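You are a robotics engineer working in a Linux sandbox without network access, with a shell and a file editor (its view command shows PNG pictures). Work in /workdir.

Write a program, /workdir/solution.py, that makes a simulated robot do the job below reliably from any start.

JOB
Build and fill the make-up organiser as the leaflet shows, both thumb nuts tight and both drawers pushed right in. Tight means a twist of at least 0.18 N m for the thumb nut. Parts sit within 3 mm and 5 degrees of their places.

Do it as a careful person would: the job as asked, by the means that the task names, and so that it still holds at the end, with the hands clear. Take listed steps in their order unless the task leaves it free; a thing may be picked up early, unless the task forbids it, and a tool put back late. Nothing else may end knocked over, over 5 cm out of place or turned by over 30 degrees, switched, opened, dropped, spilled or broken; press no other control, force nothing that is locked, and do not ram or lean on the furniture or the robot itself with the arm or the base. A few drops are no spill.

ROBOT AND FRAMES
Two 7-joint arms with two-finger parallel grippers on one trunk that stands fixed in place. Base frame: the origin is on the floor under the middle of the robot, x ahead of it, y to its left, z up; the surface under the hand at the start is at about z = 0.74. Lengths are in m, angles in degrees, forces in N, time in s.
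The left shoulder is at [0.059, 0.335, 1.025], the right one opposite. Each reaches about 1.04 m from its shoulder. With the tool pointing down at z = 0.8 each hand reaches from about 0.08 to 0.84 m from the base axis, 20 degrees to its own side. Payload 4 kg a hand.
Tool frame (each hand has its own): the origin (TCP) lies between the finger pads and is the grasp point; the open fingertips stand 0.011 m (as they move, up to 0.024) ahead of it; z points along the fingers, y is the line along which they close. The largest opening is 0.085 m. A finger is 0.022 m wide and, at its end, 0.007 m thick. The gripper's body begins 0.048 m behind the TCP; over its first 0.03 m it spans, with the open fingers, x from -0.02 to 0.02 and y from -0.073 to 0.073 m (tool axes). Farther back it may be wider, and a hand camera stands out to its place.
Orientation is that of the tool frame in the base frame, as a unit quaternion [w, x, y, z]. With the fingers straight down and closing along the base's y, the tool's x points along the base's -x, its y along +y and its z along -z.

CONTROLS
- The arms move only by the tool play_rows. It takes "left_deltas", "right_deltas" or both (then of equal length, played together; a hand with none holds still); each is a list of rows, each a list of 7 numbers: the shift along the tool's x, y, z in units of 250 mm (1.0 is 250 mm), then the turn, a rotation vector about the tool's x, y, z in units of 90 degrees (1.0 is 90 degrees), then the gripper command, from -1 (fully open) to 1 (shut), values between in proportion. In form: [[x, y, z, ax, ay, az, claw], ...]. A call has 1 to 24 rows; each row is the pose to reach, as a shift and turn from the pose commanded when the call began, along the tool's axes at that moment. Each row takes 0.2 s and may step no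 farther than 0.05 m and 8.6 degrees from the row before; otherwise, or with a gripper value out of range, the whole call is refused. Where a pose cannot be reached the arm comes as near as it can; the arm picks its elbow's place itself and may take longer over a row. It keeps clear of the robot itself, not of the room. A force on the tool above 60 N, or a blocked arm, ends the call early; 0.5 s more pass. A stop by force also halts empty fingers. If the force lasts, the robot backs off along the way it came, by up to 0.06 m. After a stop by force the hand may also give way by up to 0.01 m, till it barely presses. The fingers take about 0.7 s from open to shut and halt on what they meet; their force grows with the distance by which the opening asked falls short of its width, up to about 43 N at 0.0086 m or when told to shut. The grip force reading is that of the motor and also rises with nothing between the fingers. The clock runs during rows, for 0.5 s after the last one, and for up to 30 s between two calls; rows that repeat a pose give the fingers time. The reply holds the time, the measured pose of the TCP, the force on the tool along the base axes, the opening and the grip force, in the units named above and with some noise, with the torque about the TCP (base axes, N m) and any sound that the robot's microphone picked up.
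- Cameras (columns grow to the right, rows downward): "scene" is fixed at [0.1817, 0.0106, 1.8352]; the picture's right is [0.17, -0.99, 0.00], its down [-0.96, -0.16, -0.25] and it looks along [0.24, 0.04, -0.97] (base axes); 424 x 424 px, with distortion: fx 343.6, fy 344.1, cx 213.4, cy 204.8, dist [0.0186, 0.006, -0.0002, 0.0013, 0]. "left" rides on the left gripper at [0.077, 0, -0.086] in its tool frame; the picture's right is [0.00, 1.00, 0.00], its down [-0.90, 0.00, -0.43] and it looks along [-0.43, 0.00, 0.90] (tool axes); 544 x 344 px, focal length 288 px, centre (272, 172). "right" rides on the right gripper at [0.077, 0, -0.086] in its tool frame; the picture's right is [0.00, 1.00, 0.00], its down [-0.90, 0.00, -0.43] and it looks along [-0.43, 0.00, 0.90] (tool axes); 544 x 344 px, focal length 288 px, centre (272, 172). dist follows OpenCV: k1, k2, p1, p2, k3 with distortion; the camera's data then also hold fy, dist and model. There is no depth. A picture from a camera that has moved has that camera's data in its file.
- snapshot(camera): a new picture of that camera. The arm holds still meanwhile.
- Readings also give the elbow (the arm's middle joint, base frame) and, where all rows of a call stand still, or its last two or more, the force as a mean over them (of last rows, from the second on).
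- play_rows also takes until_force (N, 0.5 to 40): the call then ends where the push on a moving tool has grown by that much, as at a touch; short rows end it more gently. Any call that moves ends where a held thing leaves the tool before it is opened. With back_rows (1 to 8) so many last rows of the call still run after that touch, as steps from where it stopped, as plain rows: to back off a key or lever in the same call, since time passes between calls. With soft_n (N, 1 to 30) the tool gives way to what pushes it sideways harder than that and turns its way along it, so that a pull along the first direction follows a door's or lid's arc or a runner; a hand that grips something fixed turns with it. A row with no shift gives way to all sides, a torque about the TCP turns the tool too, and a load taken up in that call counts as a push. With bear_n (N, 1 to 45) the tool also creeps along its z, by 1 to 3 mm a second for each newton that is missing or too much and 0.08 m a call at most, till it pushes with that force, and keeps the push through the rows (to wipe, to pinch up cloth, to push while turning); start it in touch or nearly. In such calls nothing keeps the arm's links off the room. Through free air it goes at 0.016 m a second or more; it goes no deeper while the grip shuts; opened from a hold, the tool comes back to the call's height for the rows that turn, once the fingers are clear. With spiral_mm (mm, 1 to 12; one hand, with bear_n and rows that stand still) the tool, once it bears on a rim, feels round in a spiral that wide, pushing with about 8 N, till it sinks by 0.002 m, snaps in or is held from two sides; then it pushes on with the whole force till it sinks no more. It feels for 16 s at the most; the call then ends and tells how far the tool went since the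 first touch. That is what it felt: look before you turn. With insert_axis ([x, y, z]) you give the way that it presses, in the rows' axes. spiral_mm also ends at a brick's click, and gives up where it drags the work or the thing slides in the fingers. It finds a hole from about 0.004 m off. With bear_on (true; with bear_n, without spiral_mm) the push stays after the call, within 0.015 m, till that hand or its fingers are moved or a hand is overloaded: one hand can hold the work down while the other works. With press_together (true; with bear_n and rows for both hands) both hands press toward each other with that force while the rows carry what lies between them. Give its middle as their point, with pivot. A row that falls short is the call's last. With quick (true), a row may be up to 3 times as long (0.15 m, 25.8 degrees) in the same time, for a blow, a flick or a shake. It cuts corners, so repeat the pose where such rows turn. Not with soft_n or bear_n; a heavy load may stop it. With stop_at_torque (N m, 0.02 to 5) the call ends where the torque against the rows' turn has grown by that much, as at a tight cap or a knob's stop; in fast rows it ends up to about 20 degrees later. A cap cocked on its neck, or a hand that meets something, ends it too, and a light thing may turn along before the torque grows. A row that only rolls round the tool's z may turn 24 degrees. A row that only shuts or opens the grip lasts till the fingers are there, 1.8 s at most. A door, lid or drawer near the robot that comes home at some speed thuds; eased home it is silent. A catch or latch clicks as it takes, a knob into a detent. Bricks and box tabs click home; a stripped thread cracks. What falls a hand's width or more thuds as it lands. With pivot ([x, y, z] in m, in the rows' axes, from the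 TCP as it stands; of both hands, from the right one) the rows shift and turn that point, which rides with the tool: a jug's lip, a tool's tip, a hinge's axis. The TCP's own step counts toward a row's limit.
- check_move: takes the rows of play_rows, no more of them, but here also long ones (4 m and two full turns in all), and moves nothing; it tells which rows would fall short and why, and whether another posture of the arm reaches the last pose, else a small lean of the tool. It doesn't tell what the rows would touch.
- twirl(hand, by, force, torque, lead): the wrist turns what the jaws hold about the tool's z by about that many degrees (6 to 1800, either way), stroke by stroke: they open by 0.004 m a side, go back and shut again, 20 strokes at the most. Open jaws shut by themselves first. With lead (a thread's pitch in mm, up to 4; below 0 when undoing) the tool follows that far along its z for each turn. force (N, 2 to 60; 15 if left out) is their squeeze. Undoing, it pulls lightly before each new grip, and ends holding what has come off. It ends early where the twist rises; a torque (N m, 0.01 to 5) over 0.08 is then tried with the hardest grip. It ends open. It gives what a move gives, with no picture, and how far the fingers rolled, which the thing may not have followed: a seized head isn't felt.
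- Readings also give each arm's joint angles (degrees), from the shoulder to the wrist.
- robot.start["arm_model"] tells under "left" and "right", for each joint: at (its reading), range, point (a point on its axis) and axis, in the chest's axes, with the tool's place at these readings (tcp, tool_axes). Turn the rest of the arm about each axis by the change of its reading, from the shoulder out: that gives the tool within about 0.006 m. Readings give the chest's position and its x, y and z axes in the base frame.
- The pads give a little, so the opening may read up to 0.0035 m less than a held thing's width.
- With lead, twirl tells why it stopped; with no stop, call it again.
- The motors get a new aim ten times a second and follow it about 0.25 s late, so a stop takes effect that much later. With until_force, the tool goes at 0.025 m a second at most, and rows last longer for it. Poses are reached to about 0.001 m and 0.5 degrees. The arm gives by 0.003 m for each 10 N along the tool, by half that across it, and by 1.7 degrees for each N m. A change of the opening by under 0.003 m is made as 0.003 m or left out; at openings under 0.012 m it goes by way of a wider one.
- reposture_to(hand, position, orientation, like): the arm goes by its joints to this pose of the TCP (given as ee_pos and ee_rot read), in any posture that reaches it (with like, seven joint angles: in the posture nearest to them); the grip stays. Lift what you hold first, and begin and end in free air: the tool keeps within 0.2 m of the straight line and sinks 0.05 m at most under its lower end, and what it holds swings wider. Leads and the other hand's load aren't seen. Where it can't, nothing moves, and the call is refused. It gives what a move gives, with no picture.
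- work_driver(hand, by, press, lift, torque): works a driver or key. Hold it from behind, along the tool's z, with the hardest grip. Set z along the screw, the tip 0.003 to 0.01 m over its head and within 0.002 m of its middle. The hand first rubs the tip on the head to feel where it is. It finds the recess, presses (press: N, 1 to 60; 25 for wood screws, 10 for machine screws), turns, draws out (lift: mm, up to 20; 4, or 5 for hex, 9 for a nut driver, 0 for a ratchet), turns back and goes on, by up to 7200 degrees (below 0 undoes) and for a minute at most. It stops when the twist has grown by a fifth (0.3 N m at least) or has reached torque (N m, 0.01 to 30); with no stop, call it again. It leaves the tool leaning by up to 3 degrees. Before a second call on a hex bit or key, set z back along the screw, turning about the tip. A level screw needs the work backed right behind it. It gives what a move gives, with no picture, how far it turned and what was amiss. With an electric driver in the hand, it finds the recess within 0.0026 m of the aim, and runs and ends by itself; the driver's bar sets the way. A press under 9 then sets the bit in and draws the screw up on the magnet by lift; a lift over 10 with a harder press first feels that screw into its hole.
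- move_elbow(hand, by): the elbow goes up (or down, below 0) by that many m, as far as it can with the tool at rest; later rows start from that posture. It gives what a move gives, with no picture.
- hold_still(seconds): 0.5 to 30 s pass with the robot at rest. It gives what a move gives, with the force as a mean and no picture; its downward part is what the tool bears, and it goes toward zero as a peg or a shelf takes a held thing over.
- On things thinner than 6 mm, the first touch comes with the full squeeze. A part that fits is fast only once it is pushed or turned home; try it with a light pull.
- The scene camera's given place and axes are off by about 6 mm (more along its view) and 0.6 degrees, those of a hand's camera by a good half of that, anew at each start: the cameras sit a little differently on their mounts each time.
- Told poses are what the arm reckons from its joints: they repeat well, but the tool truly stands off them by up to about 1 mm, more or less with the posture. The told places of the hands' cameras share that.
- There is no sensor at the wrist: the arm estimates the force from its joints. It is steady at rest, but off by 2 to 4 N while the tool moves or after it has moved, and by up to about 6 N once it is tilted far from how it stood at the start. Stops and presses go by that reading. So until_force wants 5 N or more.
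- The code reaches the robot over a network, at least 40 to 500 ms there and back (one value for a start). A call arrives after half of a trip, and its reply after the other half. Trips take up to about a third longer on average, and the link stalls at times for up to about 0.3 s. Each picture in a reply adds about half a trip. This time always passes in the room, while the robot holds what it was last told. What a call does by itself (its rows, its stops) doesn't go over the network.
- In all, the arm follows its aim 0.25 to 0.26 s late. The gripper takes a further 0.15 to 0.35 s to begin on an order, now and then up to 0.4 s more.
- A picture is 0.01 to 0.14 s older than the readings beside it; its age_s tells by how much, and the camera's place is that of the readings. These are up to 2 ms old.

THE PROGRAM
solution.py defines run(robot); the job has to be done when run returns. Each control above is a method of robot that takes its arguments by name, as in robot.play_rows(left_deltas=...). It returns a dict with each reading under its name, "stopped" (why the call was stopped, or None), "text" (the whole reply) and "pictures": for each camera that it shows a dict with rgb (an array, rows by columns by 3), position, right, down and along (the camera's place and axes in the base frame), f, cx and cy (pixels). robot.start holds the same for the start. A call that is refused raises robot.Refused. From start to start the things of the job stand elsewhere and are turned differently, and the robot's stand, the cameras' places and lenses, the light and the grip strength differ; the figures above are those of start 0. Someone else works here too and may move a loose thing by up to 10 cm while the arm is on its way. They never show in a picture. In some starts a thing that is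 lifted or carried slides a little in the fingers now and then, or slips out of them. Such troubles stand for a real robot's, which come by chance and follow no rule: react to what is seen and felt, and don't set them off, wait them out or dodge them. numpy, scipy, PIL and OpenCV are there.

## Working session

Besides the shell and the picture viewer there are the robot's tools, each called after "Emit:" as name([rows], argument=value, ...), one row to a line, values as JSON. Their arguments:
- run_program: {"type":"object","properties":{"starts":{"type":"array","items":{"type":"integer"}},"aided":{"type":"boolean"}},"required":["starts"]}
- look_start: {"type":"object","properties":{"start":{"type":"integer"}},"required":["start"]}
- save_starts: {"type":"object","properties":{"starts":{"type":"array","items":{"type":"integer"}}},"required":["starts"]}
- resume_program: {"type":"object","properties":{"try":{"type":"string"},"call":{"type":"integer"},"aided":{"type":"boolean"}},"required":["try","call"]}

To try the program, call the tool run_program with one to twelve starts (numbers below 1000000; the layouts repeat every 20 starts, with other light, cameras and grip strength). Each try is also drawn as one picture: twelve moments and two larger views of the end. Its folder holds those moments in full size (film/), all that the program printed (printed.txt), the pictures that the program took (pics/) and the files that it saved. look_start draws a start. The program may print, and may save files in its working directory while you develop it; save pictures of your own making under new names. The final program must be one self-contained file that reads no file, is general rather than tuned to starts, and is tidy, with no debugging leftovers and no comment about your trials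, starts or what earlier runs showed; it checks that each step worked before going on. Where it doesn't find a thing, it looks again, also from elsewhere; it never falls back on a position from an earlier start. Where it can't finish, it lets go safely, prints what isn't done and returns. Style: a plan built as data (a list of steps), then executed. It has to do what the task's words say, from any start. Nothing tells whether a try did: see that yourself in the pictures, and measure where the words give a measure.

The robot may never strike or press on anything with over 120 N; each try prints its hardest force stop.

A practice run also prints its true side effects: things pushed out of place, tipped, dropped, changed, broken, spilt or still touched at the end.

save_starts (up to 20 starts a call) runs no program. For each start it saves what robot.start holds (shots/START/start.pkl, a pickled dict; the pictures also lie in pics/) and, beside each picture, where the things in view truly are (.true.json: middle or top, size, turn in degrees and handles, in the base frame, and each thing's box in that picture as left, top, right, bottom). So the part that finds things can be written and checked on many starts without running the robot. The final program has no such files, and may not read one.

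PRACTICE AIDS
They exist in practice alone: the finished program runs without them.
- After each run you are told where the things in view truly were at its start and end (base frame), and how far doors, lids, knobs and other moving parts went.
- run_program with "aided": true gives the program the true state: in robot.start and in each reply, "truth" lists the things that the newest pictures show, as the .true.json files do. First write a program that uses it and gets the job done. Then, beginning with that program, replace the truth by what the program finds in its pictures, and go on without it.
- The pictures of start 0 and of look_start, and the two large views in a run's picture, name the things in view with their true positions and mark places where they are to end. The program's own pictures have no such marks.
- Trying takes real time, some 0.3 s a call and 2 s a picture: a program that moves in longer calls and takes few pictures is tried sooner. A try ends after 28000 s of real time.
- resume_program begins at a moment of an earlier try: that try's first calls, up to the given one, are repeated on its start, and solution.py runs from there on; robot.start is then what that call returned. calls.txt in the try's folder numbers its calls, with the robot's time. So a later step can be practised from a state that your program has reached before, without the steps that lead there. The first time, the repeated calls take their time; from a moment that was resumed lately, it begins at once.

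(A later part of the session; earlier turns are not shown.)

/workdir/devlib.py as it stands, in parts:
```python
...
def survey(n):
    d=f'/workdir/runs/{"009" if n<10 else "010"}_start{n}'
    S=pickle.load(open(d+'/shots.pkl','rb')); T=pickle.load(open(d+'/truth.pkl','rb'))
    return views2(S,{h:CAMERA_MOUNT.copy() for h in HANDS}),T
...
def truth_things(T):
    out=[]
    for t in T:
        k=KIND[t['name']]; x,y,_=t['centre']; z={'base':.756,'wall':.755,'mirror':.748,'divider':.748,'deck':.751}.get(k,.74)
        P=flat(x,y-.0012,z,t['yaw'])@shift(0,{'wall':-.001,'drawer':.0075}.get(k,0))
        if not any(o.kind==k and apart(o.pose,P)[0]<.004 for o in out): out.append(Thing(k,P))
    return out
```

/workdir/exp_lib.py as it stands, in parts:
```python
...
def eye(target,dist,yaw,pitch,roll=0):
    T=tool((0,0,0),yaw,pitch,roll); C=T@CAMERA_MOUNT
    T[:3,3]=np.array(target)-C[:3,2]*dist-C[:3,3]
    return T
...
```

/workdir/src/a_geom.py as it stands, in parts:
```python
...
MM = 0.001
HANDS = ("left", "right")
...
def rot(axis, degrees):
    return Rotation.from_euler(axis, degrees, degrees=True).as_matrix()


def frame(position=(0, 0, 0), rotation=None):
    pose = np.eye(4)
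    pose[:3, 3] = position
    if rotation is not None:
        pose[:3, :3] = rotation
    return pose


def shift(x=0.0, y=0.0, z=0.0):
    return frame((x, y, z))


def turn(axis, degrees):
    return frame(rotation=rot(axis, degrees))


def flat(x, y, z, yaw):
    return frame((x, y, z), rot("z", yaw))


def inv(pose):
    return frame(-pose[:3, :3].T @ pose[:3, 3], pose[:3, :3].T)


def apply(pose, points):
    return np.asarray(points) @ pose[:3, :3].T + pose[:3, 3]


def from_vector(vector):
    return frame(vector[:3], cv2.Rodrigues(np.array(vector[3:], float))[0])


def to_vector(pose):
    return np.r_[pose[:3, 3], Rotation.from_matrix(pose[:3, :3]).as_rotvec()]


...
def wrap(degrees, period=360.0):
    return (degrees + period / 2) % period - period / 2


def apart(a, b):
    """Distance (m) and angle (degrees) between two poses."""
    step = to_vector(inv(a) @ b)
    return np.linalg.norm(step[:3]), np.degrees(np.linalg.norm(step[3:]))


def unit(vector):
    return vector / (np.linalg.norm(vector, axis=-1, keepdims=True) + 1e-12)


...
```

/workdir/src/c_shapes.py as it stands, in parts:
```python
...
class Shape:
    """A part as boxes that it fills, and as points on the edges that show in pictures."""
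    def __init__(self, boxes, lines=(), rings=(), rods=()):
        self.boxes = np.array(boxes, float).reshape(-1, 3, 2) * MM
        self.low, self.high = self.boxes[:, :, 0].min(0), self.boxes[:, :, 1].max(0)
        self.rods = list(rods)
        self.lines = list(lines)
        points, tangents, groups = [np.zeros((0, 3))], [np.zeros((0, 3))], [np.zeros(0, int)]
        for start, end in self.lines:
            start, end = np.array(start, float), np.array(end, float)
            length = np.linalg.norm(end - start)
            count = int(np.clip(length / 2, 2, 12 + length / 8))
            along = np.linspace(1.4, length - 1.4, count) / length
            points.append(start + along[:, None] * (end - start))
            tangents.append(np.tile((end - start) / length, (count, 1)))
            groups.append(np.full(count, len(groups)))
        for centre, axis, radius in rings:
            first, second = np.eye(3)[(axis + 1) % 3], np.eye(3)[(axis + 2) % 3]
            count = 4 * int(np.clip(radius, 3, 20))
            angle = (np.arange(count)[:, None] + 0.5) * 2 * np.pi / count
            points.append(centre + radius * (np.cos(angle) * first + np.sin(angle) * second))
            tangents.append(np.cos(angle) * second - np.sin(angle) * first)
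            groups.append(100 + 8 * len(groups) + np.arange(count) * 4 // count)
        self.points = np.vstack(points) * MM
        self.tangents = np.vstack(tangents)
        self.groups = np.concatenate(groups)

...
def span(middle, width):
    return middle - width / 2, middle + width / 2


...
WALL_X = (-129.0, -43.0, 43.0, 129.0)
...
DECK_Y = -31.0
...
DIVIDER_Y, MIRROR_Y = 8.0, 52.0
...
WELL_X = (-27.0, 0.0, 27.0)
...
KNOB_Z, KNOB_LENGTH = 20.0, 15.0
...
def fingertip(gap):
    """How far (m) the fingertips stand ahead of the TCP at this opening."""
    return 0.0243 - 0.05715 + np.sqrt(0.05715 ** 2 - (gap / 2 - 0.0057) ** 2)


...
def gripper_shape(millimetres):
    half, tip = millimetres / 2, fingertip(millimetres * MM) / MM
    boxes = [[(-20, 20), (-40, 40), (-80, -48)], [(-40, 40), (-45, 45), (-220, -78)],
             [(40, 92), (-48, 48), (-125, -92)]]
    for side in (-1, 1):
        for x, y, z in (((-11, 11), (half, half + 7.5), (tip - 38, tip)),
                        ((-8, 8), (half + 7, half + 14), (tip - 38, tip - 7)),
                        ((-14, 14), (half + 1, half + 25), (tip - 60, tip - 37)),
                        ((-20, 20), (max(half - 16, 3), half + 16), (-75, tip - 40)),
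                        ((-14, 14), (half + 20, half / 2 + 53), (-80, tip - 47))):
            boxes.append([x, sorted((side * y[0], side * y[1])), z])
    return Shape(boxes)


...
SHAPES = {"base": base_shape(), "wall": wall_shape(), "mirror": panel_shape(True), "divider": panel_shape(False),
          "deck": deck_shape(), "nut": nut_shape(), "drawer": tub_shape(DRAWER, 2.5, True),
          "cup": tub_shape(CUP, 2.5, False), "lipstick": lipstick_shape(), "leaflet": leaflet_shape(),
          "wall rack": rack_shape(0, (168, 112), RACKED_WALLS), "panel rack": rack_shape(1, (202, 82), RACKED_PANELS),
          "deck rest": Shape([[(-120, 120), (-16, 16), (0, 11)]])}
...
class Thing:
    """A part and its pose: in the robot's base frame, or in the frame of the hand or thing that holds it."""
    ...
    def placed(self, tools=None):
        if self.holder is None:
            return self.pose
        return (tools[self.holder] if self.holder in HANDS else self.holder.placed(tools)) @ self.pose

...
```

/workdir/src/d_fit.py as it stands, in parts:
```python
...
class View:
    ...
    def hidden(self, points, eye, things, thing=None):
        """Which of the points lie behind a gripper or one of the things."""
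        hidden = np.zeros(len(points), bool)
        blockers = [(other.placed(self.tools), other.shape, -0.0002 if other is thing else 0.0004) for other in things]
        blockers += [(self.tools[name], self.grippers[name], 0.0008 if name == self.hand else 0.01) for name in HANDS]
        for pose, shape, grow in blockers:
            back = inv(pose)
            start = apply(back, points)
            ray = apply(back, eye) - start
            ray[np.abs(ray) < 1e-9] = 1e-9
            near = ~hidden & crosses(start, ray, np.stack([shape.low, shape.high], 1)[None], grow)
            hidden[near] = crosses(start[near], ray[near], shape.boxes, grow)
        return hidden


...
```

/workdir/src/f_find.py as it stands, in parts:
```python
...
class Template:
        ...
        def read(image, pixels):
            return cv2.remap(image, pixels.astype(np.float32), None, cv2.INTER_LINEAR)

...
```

```bash
cd /workdir && cat > src/b_arm.py <<'EOF'


# ---------------------------------------------------------------- the arms

CAMERA_MOUNT = frame((0.077, 0.0, -0.086), rot("y", -25.5) @ rot("z", 90))
OPENING = 0.085


def euler(axes, *angles):
    return Rotation.from_euler(axes, np.stack(angles, -1), degrees=True).as_matrix()


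class Kinematics:
    """An arm as shoulder, elbow and wrist, with the elbow up: enough to tell what it reaches, and how.

    Its joints are pan, lift, elbow, roll, bend and spin, in degrees. Poses and joints come in stacks.
    """

    LOW = np.array([-110, -40, 20, -110, 12, -163])
    HIGH = np.array([110, 110, 138, 110, 112, 163])

    def __init__(self, start, hand):
        model = start["arm_model"][hand]
        points = np.array(model["point"])
        self.sign = 1 if hand == "left" else -1
        self.shoulder = np.array(start["chest position"]) + [points[0, 0], points[0, 1], points[1, 2]]
        self.upper = np.linalg.norm(points[3] - points[1])
        self.fore = np.linalg.norm(points[5] - points[3])
        self.hand = np.linalg.norm(np.array(model["tcp"]) - points[5])

    def solve(self, poses):
        x, y, z = (poses[:, :3, 3] - self.hand * poses[:, :3, 2] - self.shoulder).T
        cosine = (x * x + y * y + z * z - self.upper ** 2 - self.fore ** 2) / (2 * self.upper * self.fore)
        elbow = np.arccos(np.clip(cosine, -1, 1))
        lift = np.arctan2(np.hypot(x, y), z) - np.arctan2(np.sin(elbow), self.upper / self.fore + np.cos(elbow))
        pan, lift, elbow = np.degrees([np.arctan2(y, x), lift, elbow])
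        wrist = euler("ZY", pan, lift + elbow).transpose(0, 2, 1) @ poses[:, :3, :3] * (-1, -1, 1)
        roll, bend, spin = np.degrees([np.arctan2(wrist[:, 1, 2], wrist[:, 0, 2]), np.arccos(np.clip(wrist[:, 2, 2], -1, 1)),
                                       np.arctan2(wrist[:, 2, 1], -wrist[:, 2, 0])])
        return np.stack([pan, lift, elbow, roll, bend, spin], 1)

    def room(self, joints):
        """How many degrees are left to the nearest joint's stop."""
        return np.minimum(joints - self.LOW, self.HIGH - joints).min(1)

    def bones(self, joints):
        """The places of the elbow and the wrist."""
        pan, lift, elbow = joints.T[:3]
        middle = self.shoulder + self.upper * euler("ZY", pan, lift)[:, :, 2]
        return middle, middle + self.fore * euler("ZY", pan, lift + elbow)[:, :, 2]

    def forward(self, joints):
        pan, lift, elbow, roll, bend, spin = joints.T
        poses = np.tile(np.eye(4), (len(joints), 1, 1))
        poses[:, :3, :3] = euler("ZY", pan, lift + elbow) @ euler("ZYZ", roll, bend, spin + 180)
        poses[:, :3, 3] = self.bones(joints)[1] + self.hand * poses[:, :3, 2]
        return poses

    def as_read(self, joints):
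        """One set of joints as the arm's seven readings."""
        pan, lift, elbow, roll, bend, spin = joints
        return [float(angle) for angle in (-self.sign * pan, lift, 0, elbow, self.sign * roll, bend, self.sign * spin)]
EOF
cat > src/g_grips.py <<'EOF'


# ---------------------------------------------------------------- ways to hold the parts

def box_gaps(boxes, poses, others):
    """The least gap between `boxes` at each of the poses and the boxes `others`; below 0 where they overlap."""
    own = poses[:, :3, :3].transpose(0, 2, 1)
    fixed = np.broadcast_to(np.eye(3), own.shape)
    axes = np.concatenate([fixed, own, np.cross(own[:, :, None], fixed[:, None]).reshape(-1, 9, 3)], 1)
    lengths = np.linalg.norm(axes, axis=2, keepdims=True)
    axes = np.where(lengths > 1e-3, axes / (lengths + 1e-9), axes[:, :1]).transpose(0, 2, 1).astype(np.float32)
    turned = own.astype(np.float32) @ axes
    middles = boxes.mean(2) @ turned + poses[:, None, :3, 3] @ axes
    halves = np.ptp(boxes, axis=2) / 2 @ np.abs(turned)
    gaps = np.abs(middles[:, :, None] - (others.mean(2) @ axes)[:, None])
    gaps -= halves[:, :, None] + (np.ptp(others, axis=2) / 2 @ np.abs(axes))[:, None]
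    return gaps.max(3).min((1, 2))


def separation(shape, poses, other, pose, enough=0.04):
    """How far a shape at each of the poses stays from another; exact only up to `enough`."""
    poses = inv(pose) @ poses
    gaps = np.linalg.norm(np.maximum(np.abs(poses[:, :3, :3] @ shape.middle + poses[:, :3, 3] - other.middle)
                                     - (other.high - other.middle), 0), axis=1) - shape.radius
    for boxes, others in ((shape.bounds, other.bounds), (shape.boxes, other.bounds), (shape.boxes, other.boxes)):
        near = gaps < enough
        if near.any():
            gaps[near] = box_gaps(boxes, poses[near], others)
    return gaps


class Grips:
    """Ways to hold a kind of part: the tool's pose in its frame, the opening around it and how poor a hold it is."""

    def __init__(self, kind):
        self.shape, found = SHAPES[kind], []
        for closing, width, opening, cost, leans, spots in pinches(kind):
            closing = np.array(closing, float)
            down = unit(np.array([0, 0, -1.0]) + closing * closing[2]) if abs(closing[2]) < 0.99 else np.array([0, 1.0, 0])
            for lean in leans:
                along = Rotation.from_rotvec(np.radians(lean) * closing).apply(down)
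                for side in (1, -1):
                    axes = np.c_[np.cross(side * closing, along), side * closing, along]
                    poses = np.array([frame(np.array(spot) * MM + along * (depth * MM - fingertip(width * MM)), axes)
                                      for spot, depth in spots])
                    fitting = np.flatnonzero(separation(gripper_shape(opening), poses, self.shape, np.eye(4)) > 0.0012)
                    found += [(poses[index], width, opening, cost + 0.25 * index) for index in fitting[:2]]
        self.poses, self.widths, self.openings, self.costs = (np.array(column) for column in zip(*found))


def pinches(kind):
    """Closing direction, width, opening, cost and leans of each pinch, and spots with the fingertips' depth past them."""
    x, y, z = np.eye(3)
    upper, around = range(-60, 61, 10), range(-180, 180, 15)
    if kind == "wall":
        return [(x, 5, 20, 0, upper, [((0, 28, 58), 14), ((0, 28, 63), 11)]),
                (x, 5, 20, 0.3, upper, [((0, 48, 58), 14)]), (x, 5, 20, 0.3, upper, [((0, 8, 58), 14)]),
                (x, 5, 20, 1, upper, [((0, -36, 28), 12)])]
    if kind in ("mirror", "divider"):
        middle = [(0, 160), (-25, 152), (25, 152)] if kind == "mirror" else [(0, 58)]
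        return ([(y, 5, 20, 0, upper, [((along, 0, height), 15)]) for along, height in middle]
                + [(y, 5, 20, abs(along) / 100, upper, [((along, 0, 58), 14)]) for along in (-100, -86, -72, 72, 86, 100)])
    if kind == "deck":
        return [(y, 57, 68, 0, range(-50, 51, 10), [((end, 0, 2.5), 9), ((end, 0, 2.5), 5)]) for end in (-160, 160)]
    if kind == "nut":
        return [(rot("z", yaw) @ x, 26, 42, 0, [0], [((0, 0, 6.5), 4)]) for yaw in range(0, 180, 15)]
    if kind == "drawer":
        knob = [((0, out, KNOB_Z), depth) for out, depth in ((-38, 8), (-40, 8), (-42, 8), (-44, 7), (-46, 6), (-49, 5))]
        return ([(rot("y", roll) @ x, 15, 32, abs(roll) / 60, range(-75, 76, 15), knob) for roll in range(-45, 46, 15)]
                + [(y, 3, 18, 1.5, upper, [((0, 27.7, 27), 10)])]
                + [(x, 3, 18, 1.5, upper, [((side, 0, 27), 10)]) for side in (-38.2, 38.2)])
    if kind == "cup":
        return ([(y, 36, 50, abs(along) / 60, upper, [((along, 0, 88), 10), ((along, 0, 91), 7)]) for along in (-18, 0, 18)]
                + [(x, 3, 16, 1, upper, [((side, 0, 88), 10), ((side, 0, 92), 7)]) for side in (-37.7, 37.7)]
                + [(x, 78, 85, 1.5, upper, [((0, 0, 88), 10), ((0, 0, 91), 7)])])
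    return [(closing, 18, 32, 0, upper, [((0, 0, 74), 10), ((0, 0, 75), 7)]) for closing in (x, y)]


@lru_cache(None)
def grips_of(kind):
    return Grips(kind)


def symmetries(kind):
    """The turns that leave a part as it was."""
    count = {"divider": 2, "deck": 2, "cup": 2, "lipstick": 4, "nut": 24}.get(kind, 1)
    return [turn("z", 360 * index / count) for index in range(count)]
EOF
cat > src/h_plan.py <<'EOF'


# ---------------------------------------------------------------- planning moves

ROOMY = 0.025
TRUNK = Shape([[(-300, 170), (-450, 450), (0, 1150)]])
TABLE_TOP = Shape([[(0, 1500), (-1500, 1500), (0, TABLE / MM)]])


def moved(poses, vectors):
    """Poses shifted along the base's axes."""
    poses = np.array(poses)
    poses[..., :3, 3] += vectors
    return poses


def between(start, end, pace=0.04):
    """Poses along the straight way to `end`, no farther apart than `pace` m and 7.5 degrees."""
    distance, angle = apart(start, end)
    count = max(1, int(np.ceil(max(distance / pace, angle / 7.5))))
    step = to_vector(inv(start) @ end)
    return np.array([start @ from_vector(step * row / count) for row in range(1, count + 1)])


class Planner:
    """Tells which poses and ways are free, from the things known and the arms' build."""

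    def __init__(self, start, things):
        self.things = things
        self.arms = {hand: Kinematics(start, hand) for hand in HANDS}

    def obstacles(self, ignore=()):
        return [(thing.shape, thing.placed()) for thing in self.things if thing.holder not in HANDS and thing not in ignore]

    def clearance(self, shape, poses, obstacles):
        gaps = np.full(len(poses), 0.04)
        for other, pose in obstacles + [(TABLE_TOP, np.eye(4)), (TRUNK, np.eye(4))]:
            gaps = np.minimum(gaps, separation(shape, poses, other, pose))
        return gaps

    def limbs(self, hand, tools):
        """The forearm's and the upper arm's poses, with their shapes."""
        arm = self.arms[hand]
        elbows, wrists = arm.bones(arm.solve(tools))
        limbs = []
        for start, end, length in ((elbows, wrists, arm.fore), (arm.shoulder, elbows, arm.upper)):
            along = unit(end - start)
            poses = np.tile(np.eye(4), (len(tools), 1, 1))
            across = unit(np.cross(along, (0.01, 0.02, 1)))
            poses[:, :3, :3], poses[:, :3, 3] = np.stack([across, np.cross(along, across), along], 2), end
            limbs.append((limb_shape(length), poses))
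        return limbs

    def hand_clearance(self, hand, tools, opening, obstacles):
        """How far the gripper and the forearm stay from everything at each of these poses."""
        shape, poses = self.limbs(hand, tools)[0]
        return np.minimum(self.clearance(gripper_shape(opening), tools, obstacles),
                          self.clearance(shape, poses, [pair for pair in obstacles if pair[0].radius > 0.14]))

    def arm_clearance(self, hand, tools, load, other):
        """How far an arm and its load stay from the other arm, which is given as (tool pose, load)."""
        def bodies(name, poses, held):
            return (self.limbs(name, poses) + [(gripper_shape(85), poses)]
                    + ([(held.shape, poses @ held.pose)] if held else []))
        theirs = bodies(other_hand(hand), other[0][None], other[1])
        return np.min([separation(shape, poses, their, pose[0], 0.1)
                       for shape, poses in bodies(hand, tools, load) for their, pose in theirs], 0)

    def rate_grips(self, hand, thing, pose, way, which=None):
        """The cost of each grip on a part that sits at `pose` and comes or goes by `way`; inf where it can't be."""
        grips, arm = grips_of(thing.kind), self.arms[hand]
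        which = np.arange(len(grips.poses)) if which is None else which
        tools = pose @ grips.poses[which]
        carried = np.stack([moved(tools, step) for step in way], 1)
        emptied = np.stack([tools @ shift(z=-back) for back in (0, 0.025, 0.05)], 1)
        room = arm.room(arm.solve(np.concatenate([carried, emptied], 1).reshape(-1, 4, 4))).reshape(len(tools), -1).min(1)
        gaps, obstacles = np.full(len(tools), -1.0), self.obstacles([thing])
        for width, opening in set(zip(grips.widths[which], grips.openings[which])):
            some = (room > 0) & (tools[:, 2, 2] < -0.25) & (grips.openings[which] == opening) & (grips.widths[which] == width)
            for stack, gap in ((emptied, opening), (carried, width)):
                if some.any():
                    least = self.hand_clearance(hand, stack[some].reshape(-1, 4, 4), gap, obstacles).reshape(some.sum(), -1).min(1)
                    gaps[some] = least if stack is emptied else np.minimum(gaps[some], least)
                    some &= gaps > 0.0012
        costs = np.full(len(grips.poses), np.inf)
        costs[which] = np.where(gaps > 0.0012, grips.costs[which] / 2 + 3 * (1 + tools[:, 2, 2])
                                + 1.5 * np.exp(-room / 10) + np.exp(-np.maximum(gaps, 0) / 0.004), np.inf)
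        return costs

    def route(self, hand, start, spin, goal, opening, load=None, other=None):
        """Rows that lead from one tool pose to another through free air, or None.

        The hand leaves and arrives along straight lines; between those its joints move evenly.
        """
        arm, obstacles = self.arms[hand], self.obstacles()

        def clearance(tools):
            gaps = self.hand_clearance(hand, tools, opening, obstacles)
            if load:
                gaps = np.minimum(gaps, self.clearance(load.shape, tools @ load.pose, obstacles))
            if other:
                gaps = np.minimum(gaps, self.arm_clearance(hand, tools, load, other) - 0.03)
            return gaps

        def exits(pose):
            inward = unit((arm.shoulder - pose[:3, 3]) * (1, 1, 0))
            up, least = np.array([0, 0, 1.0]), min(clearance(pose[None])[0] - 0.0005, 0.008)
            found = [(0.0, np.zeros((0, 4, 4)), pose)] if least >= 0.008 else []
            for first, second in ((up, up), (-pose[:3, 2], up), (up, unit(up + inward)), (unit(up + 0.5 * inward),) * 2,
                                  (-pose[:3, 2], unit(up + inward)), (unit(up + 2 * inward), unit(up + inward))):
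                line = moved([pose] * 11, np.cumsum([0.02 * first] * 3 + [0.03 * second] * 8, 0))
                gaps, room = clearance(line), arm.room(arm.solve(line)[:, :5] @ np.eye(5, 6))
                good = np.cumprod((gaps >= least) & (room > -3))
                found += [(0.03 * index + 0.001 * len(found), line[:index + 1], line[index])
                          for index in (1, 2, 4, 6, 8, 10) if good[index] and gaps[index] > 0.012]
            return found

        leaving, arriving = exits(start), exits(goal)
        pairs = sorted(((a, b) for a in leaving for b in arriving), key=lambda pair: pair[0][0] + pair[1][0])
        best = (0.008, None)
        for (_, out, first), (_, back, last) in pairs[:12] + pairs[12::max(len(pairs) // 30, 1)] + pairs[-3:]:
            ends = arm.solve(np.array([first, last]))
            ends[0, 5] = spin + wrap(ends[0, 5] - spin)
            fine = arm.forward(np.linspace(*ends, 40))
            steps = np.maximum(np.linalg.norm(np.diff(fine[:, :3, 3], axis=0), axis=1) / 0.04,
                               Rotation.from_matrix((inv(fine[:-1]) @ fine[1:])[:, :3, :3]).magnitude() / np.radians(7.2))
            travel = np.r_[0, np.cumsum(steps)]
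            shares = np.interp(np.linspace(0, travel[-1], 2 * int(travel[-1]) + 3), travel, np.linspace(0, 1, 40))
            middle = arm.forward(ends[0] + shares[:, None] * (ends[1] - ends[0]))
            from_ends = np.linalg.norm(middle[:, None, :3, 3] - np.array([first, last])[:, :3, 3], axis=2).min(1)
            gaps = clearance(middle)
            least = (gaps + np.maximum(ROOMY - min(gaps[0], gaps[-1]) - 0.3 * from_ends + 0.002, 0)).min()
            if least > best[0] and gaps.min() > 0.006:
                best = (least, np.concatenate([out, middle[2::2], back[-2::-1], [goal]]))
            if least >= ROOMY:
                break
        return best[1]


@lru_cache(None)
def limb_shape(length):
    return Shape([[span(0, 100), span(0, 100), (-length / MM - 30, 50)]])


def other_hand(hand):
    return HANDS[1 - HANDS.index(hand)]
EOF
python - <<'EOF'
s=open('src/a_geom.py').read()
s=s.replace('''    return frame(-pose[:3, :3].T @ pose[:3, 3], pose[:3, :3].T)
''','''    return np.linalg.inv(pose)
''')
open('src/a_geom.py','w').write(s)
s=open('src/c_shapes.py').read()
s=s.replace('''        self.rods = list(rods)
''','''        self.bounds = np.stack([self.low, self.high], 1)[None]
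        self.middle, self.radius = (self.low + self.high) / 2, np.linalg.norm(self.high - self.low) / 2
        self.rods = list(rods)
''')
s=s.replace("[(-40, 40), (-45, 45), (-220, -78)],","[(-40, 40), (-45, 45), (-310, -78)],")
open('src/c_shapes.py','w').write(s)
s=open('src/d_fit.py').read()
s=s.replace("np.stack([shape.low, shape.high], 1)[None], grow)","shape.bounds, grow)")
open('src/d_fit.py','w').write(s)
EOF
cat > t16.py <<'EOF'
from devlib import *
def world(n):
    V,T=survey(n); th=truth_things(T)
    W=[Thing(k,p,c) for k,c,p in pickle.load(open(f'tmp/world{n}.pkl','rb'))]
    W=[w for w in W if w.kind not in('lipstick','drawer')]+[t for t in th if t.kind in('lipstick','drawer')]
    if n in(0,7,14,17):
        L=[w for w in W if w.kind=='leaflet'][0]; L.pose=flat(*{7:(.696,.01,.74,-78.7),17:(.637,-.05,.74,-90.3),0:(.68,.2,.74,-85),14:(.76,.14,.74,-90)}[n])@turn('x',-28)
    d=[w for w in W if w.kind=='deck'][0]; W.append(Thing('deck rest',d.pose@shift(z=-.011)))
    return W
PL=[('wall',(x,0,0),10) for x in WALL_X]+[('mirror',(0,MIRROR_Y,0),80),('divider',(0,DIVIDER_Y,0),80),('deck',(0,DECK_Y,40),25)]+[('nut',(x,DECK_Y,45),20) for x in(-152,152)]+[('drawer',(x,-23.5-16,.5),0) for x in(-86,86)]+[('cup',(x,30,0),82) for x in(-86,86)]+[('lipstick',(x,DECK_Y,-16),68) for x in WELL_X]
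if __name__=='__main__':
  print({k:len(grips_of(k).poses) for k in('wall','mirror','divider','deck','nut','drawer','cup','lipstick')})
  for n in map(int,sys.argv[1:]):
    W=world(n); P=Planner(pickle.load(open(f'shots/{n}/start.pkl','rb')),W); base=W[0]; out=[]; t0=time.time()
    for kind,p,up in PL:
        goal=base.pose@shift(*np.array(p)*MM); G=grips_of(kind)
        way=[np.zeros(3),np.array([0,0,up*MM/2]),np.array([0,0,up*MM+.01])]
        if kind=='drawer': f=-base.pose[:3,1]; way=[0*f,.03*f,.056*f,.056*f+(0,0,.02)]
        loose=[t for t in W if t.kind==kind and t.holder is None]; best=(np.inf,); pk={}; pl={}
        for h in HANDS:
            put=np.array([P.rate_grips(h,loose[0],goal@S,way) for S in symmetries(kind)[:4]]); pl[h]=put.min()
            if kind=='nut': put[:]=put.min()
            for t in loose:
                take=P.rate_grips(h,t,t.placed(),[np.zeros(3),np.array([0,0,.03])]); pk[h]=min(pk.get(h,np.inf),take.min())
                c=put+take; s,g=np.unravel_index(c.argmin(),c.shape)
                if c[s,g]<best[0]: best=(c[s,g],h,t,s,g)
        if best[0]<np.inf:
            c,h,t,s,g=best; A=shift(z=.03)@t.placed()@G.poses[g]; B=moved(goal@symmetries(kind)[s]@G.poses[g],way[-1]); t.holder=h; t.pose=inv(G.poses[g])
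            r=P.route(h,A,P.arms[h].solve(A[None])[0,5],B,G.widths[g],t) if kind!='nut' else []
            out.append('%s:%s%.1f/%d%s'%(kind[:2],h[0],c,np.degrees(np.arccos(-B[2,2])),'NOROUTE' if r is None else ''))
        else:
            t=loose[0]; out.append('%s:X(%s>%s)'%(kind[:2],''.join(h[0] for h in HANDS if pk[h]<99),''.join(h[0] for h in HANDS if pl[h]<99)))
        t.holder=base; t.pose=inv(base.pose)@goal@(shift(0,.016) if kind=='drawer' else np.eye(4))
    print(n,' '.join(out),'%.0fs'%(time.time()-t0),flush=True)
EOF
export OMP_NUM_THREADS=1; (python t16.py 0 1 2 3 4 5 6 7 8 9 > tmp/a.txt 2>&1 & python t16.py 10 11 12 13 14 15 16 17 18 19 > tmp/b.txt 2>&1; wait; cat tmp/a.txt; tail -n +2 tmp/b.txt)
```

```text
{'wall': 68, 'mirror': 58, 'divider': 42, 'deck': 84, 'nut': 24, 'drawer': 200, 'cup': 208, 'lipstick': 104}
0 wa:l0.3/0 wa:l0.3/0 wa:l0.3/0 wa:l0.1/0 mi:l0.1/0 di:r1.1/9 de:l1.6/0 nu:X(>l) nu:X(>lr) dr:l2.2/14 dr:l2.5/15 cu:r1.9/20 cu:r0.6/0 li:l0.7/0 li:r0.6/0 li:r0.7/0 6s
1 wa:l0.4/0 wa:l0.1/0 wa:l0.4/0 wa:l0.3/9 mi:l0.2/10 di:l1.1/10 de:l0.8/10NOROUTE nu:r2.2/0 nu:X(r>l) dr:l2.2/14 dr:l1.1/0 cu:r0.4/0 cu:l0.7/10 li:r0.7/9 li:l1.3/20 li:r1.4/19 6s
2 wa:l0.3/0 wa:l0.1/0 wa:l0.3/0 wa:l0.1/0 mi:r0.3/9 di:l1.1/10 de:l0.9/10NOROUTE nu:l1.3/0 nu:r2.5/0 dr:l1.2/0 dr:l1.4/0 cu:r0.8/9 cu:r0.5/0 li:r0.6/0 li:l0.7/0 li:r0.9/10 7s
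3 wa:l0.3/0 wa:l0.1/0 wa:l0.5/0 wa:l0.3/9 mi:r0.2/10 di:r1.1/10 de:r0.8/10NOROUTE nu:X(r>l) nu:r2.1/0 dr:l0.8/0 dr:l1.2/0 cu:r1.0/10 cu:r0.6/0 li:r0.5/0 li:r0.6/0 li:r0.7/0 6s
4 wa:l0.3/0 wa:l0.3/0 wa:l0.3/0 wa:l0.1/0 mi:l0.1/0 di:r1.1/10 de:l0.8/10 nu:l1.4/0 nu:X(>lr) dr:l2.4/15 dr:l2.6/15 cu:l0.6/9 cu:r0.5/0 li:l0.6/0 li:l0.6/0 li:l0.8/9 6s
5 wa:l0.3/0 wa:l0.3/0 wa:l0.4/0 wa:l0.3/10 mi:X(lr>l) di:l1.2/9 de:l0.9/9 nu:X(>l) nu:X(>lr) dr:l1.0/0 dr:l0.9/0 cu:r3.6/30 cu:r2.3/20 li:l0.5/0 li:l0.7/9 li:l1.7/19 5s
6 wa:l0.3/0 wa:l0.4/0 wa:l0.5/9 wa:l0.7/9 mi:X(lr>l) di:l1.2/10 de:l0.7/10 nu:X(r>l) nu:r1.4/0 dr:l0.8/0 dr:l0.9/0 cu:r3.9/39 cu:r2.0/19 li:r1.2/19 li:l1.2/20 li:l2.0/30 5s
7 wa:l0.3/0 wa:l0.4/0 wa:l0.5/0 wa:l0.4/9 mi:r0.1/0 di:r1.1/9 de:l1.0/9NOROUTE nu:X(>lr) nu:X(>lr) dr:r0.8/0 dr:l1.9/0 cu:r0.4/0 cu:r0.5/0 li:r0.5/0 li:r0.8/0 li:r1.6/20 6s
8 wa:l0.3/0 wa:l0.3/0 wa:l0.3/0 wa:l0.2/0 mi:r0.7/9 di:l1.1/10 de:l0.7/10 nu:X(r>l) nu:r1.5/0 dr:l1.1/0 dr:r1.3/0 cu:l1.9/30 cu:r0.6/9 li:r0.7/9 li:r0.6/0 li:r0.6/0 6s
9 wa:l0.3/0 wa:l0.3/0 wa:l0.3/0 wa:l0.1/0 mi:r0.2/9 di:l1.1/9 de:l0.7/9 nu:l1.1/0 nu:l1.1/0 dr:l1.4/0 dr:l1.3/0 cu:r0.8/9 cu:r0.5/0 li:r0.5/0 li:r0.6/0 li:r0.6/0 6s
10 wa:l0.3/0 wa:l0.3/0 wa:l0.3/0 wa:l0.1/0 mi:l0.5/10 di:l1.1/9 de:l0.9/9NOROUTE nu:X(>l) nu:X(>lr) dr:l1.0/0 dr:l1.1/0 cu:l2.0/9 cu:r0.5/0 li:l0.5/0 li:r0.6/0 li:r0.6/0 7s
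11 wa:l0.3/0 wa:l0.3/0 wa:l0.3/0 wa:l0.1/0 mi:l0.1/0 di:l1.1/9 de:l0.8/9 nu:l1.2/0 nu:l1.3/0 dr:l2.1/0 dr:l1.9/0 cu:r1.6/19 cu:r0.4/0 li:l0.6/0 li:l0.7/0 li:r0.7/0 6s
12 wa:l0.3/0 wa:l0.3/0 wa:l0.3/0 wa:l0.1/0 mi:l0.4/10 di:l1.1/9 de:l1.2/10 nu:X(>l) nu:X(>lr) dr:l1.0/0 dr:X(lr>) cu:l0.4/0 cu:r1.2/20 li:l0.5/0 li:l0.5/0 li:l0.7/9 6s
13 wa:l0.3/0 wa:l0.1/0 wa:l0.3/0 wa:l0.0/0 mi:l0.2/0 di:r1.1/9 de:l0.9/9 nu:X(>l) nu:X(>lr) dr:l1.3/0 dr:l2.0/0 cu:l1.0/20 cu:r0.5/0 li:r0.7/0 li:r0.6/0 li:r0.8/0 6s
14 wa:l0.3/0 wa:l0.0/0 wa:l0.3/0 wa:l0.2/0 mi:r0.9/20 di:l1.1/9 de:l1.1/9 nu:X(>l) nu:X(>lr) dr:l1.1/0 dr:l1.0/0 cu:r2.1/20 cu:r1.3/20 li:r0.6/0 li:r0.6/0 li:r0.6/0 7s
15 wa:X(lr>lr) wa:l2.1/0 wa:l1.3/0 wa:l1.1/9 mi:r0.2/0 di:r1.3/0 de:r0.9/9 nu:X(>r) nu:X(>l) dr:X(lr>) dr:X(lr>) cu:r0.4/0 cu:r2.2/20 li:r0.7/10 li:r1.0/9 li:r1.2/19 5s
16 wa:l0.3/0 wa:l0.3/0 wa:l0.3/0 wa:l0.1/0 mi:r0.5/9 di:l1.1/10 de:l0.7/10 nu:l1.0/0 nu:X(>lr) dr:l1.3/0 dr:l1.3/0 cu:r1.7/19 cu:r0.6/0 li:r0.6/0 li:r0.5/0 li:r0.6/0 6s
17 wa:l0.3/0 wa:l0.3/0 wa:l0.3/0 wa:l0.1/0 mi:l0.1/0 di:r1.2/10 de:X(>lr) nu:r2.3/0 nu:X(>lr) dr:r1.8/14 dr:l2.5/15 cu:r0.5/0 cu:r0.5/0 li:r0.6/0 li:l0.7/10 li:r0.8/9 6s
18 wa:l0.3/0 wa:l0.1/0 wa:l0.3/0 wa:l0.2/10 mi:r0.4/10 di:l1.1/9 de:r0.9/0 nu:X(r>l) nu:r1.5/0 dr:l1.1/0 dr:l1.1/0 cu:r1.1/10 cu:l1.4/9NOROUTE li:r0.6/0 li:r0.5/0 li:l0.7/9 6s
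19 wa:l0.3/0 wa:l0.3/0 wa:l0.3/0 wa:l0.1/0 mi:l0.6/9 di:l1.1/10 de:l0.7/10 nu:l0.9/0 nu:r1.4/0 dr:l1.0/0 dr:r1.2/15 cu:r5.8/50 cu:r0.7/9 li:l0.5/0 li:l0.6/0 li:l1.2/20 6s
```

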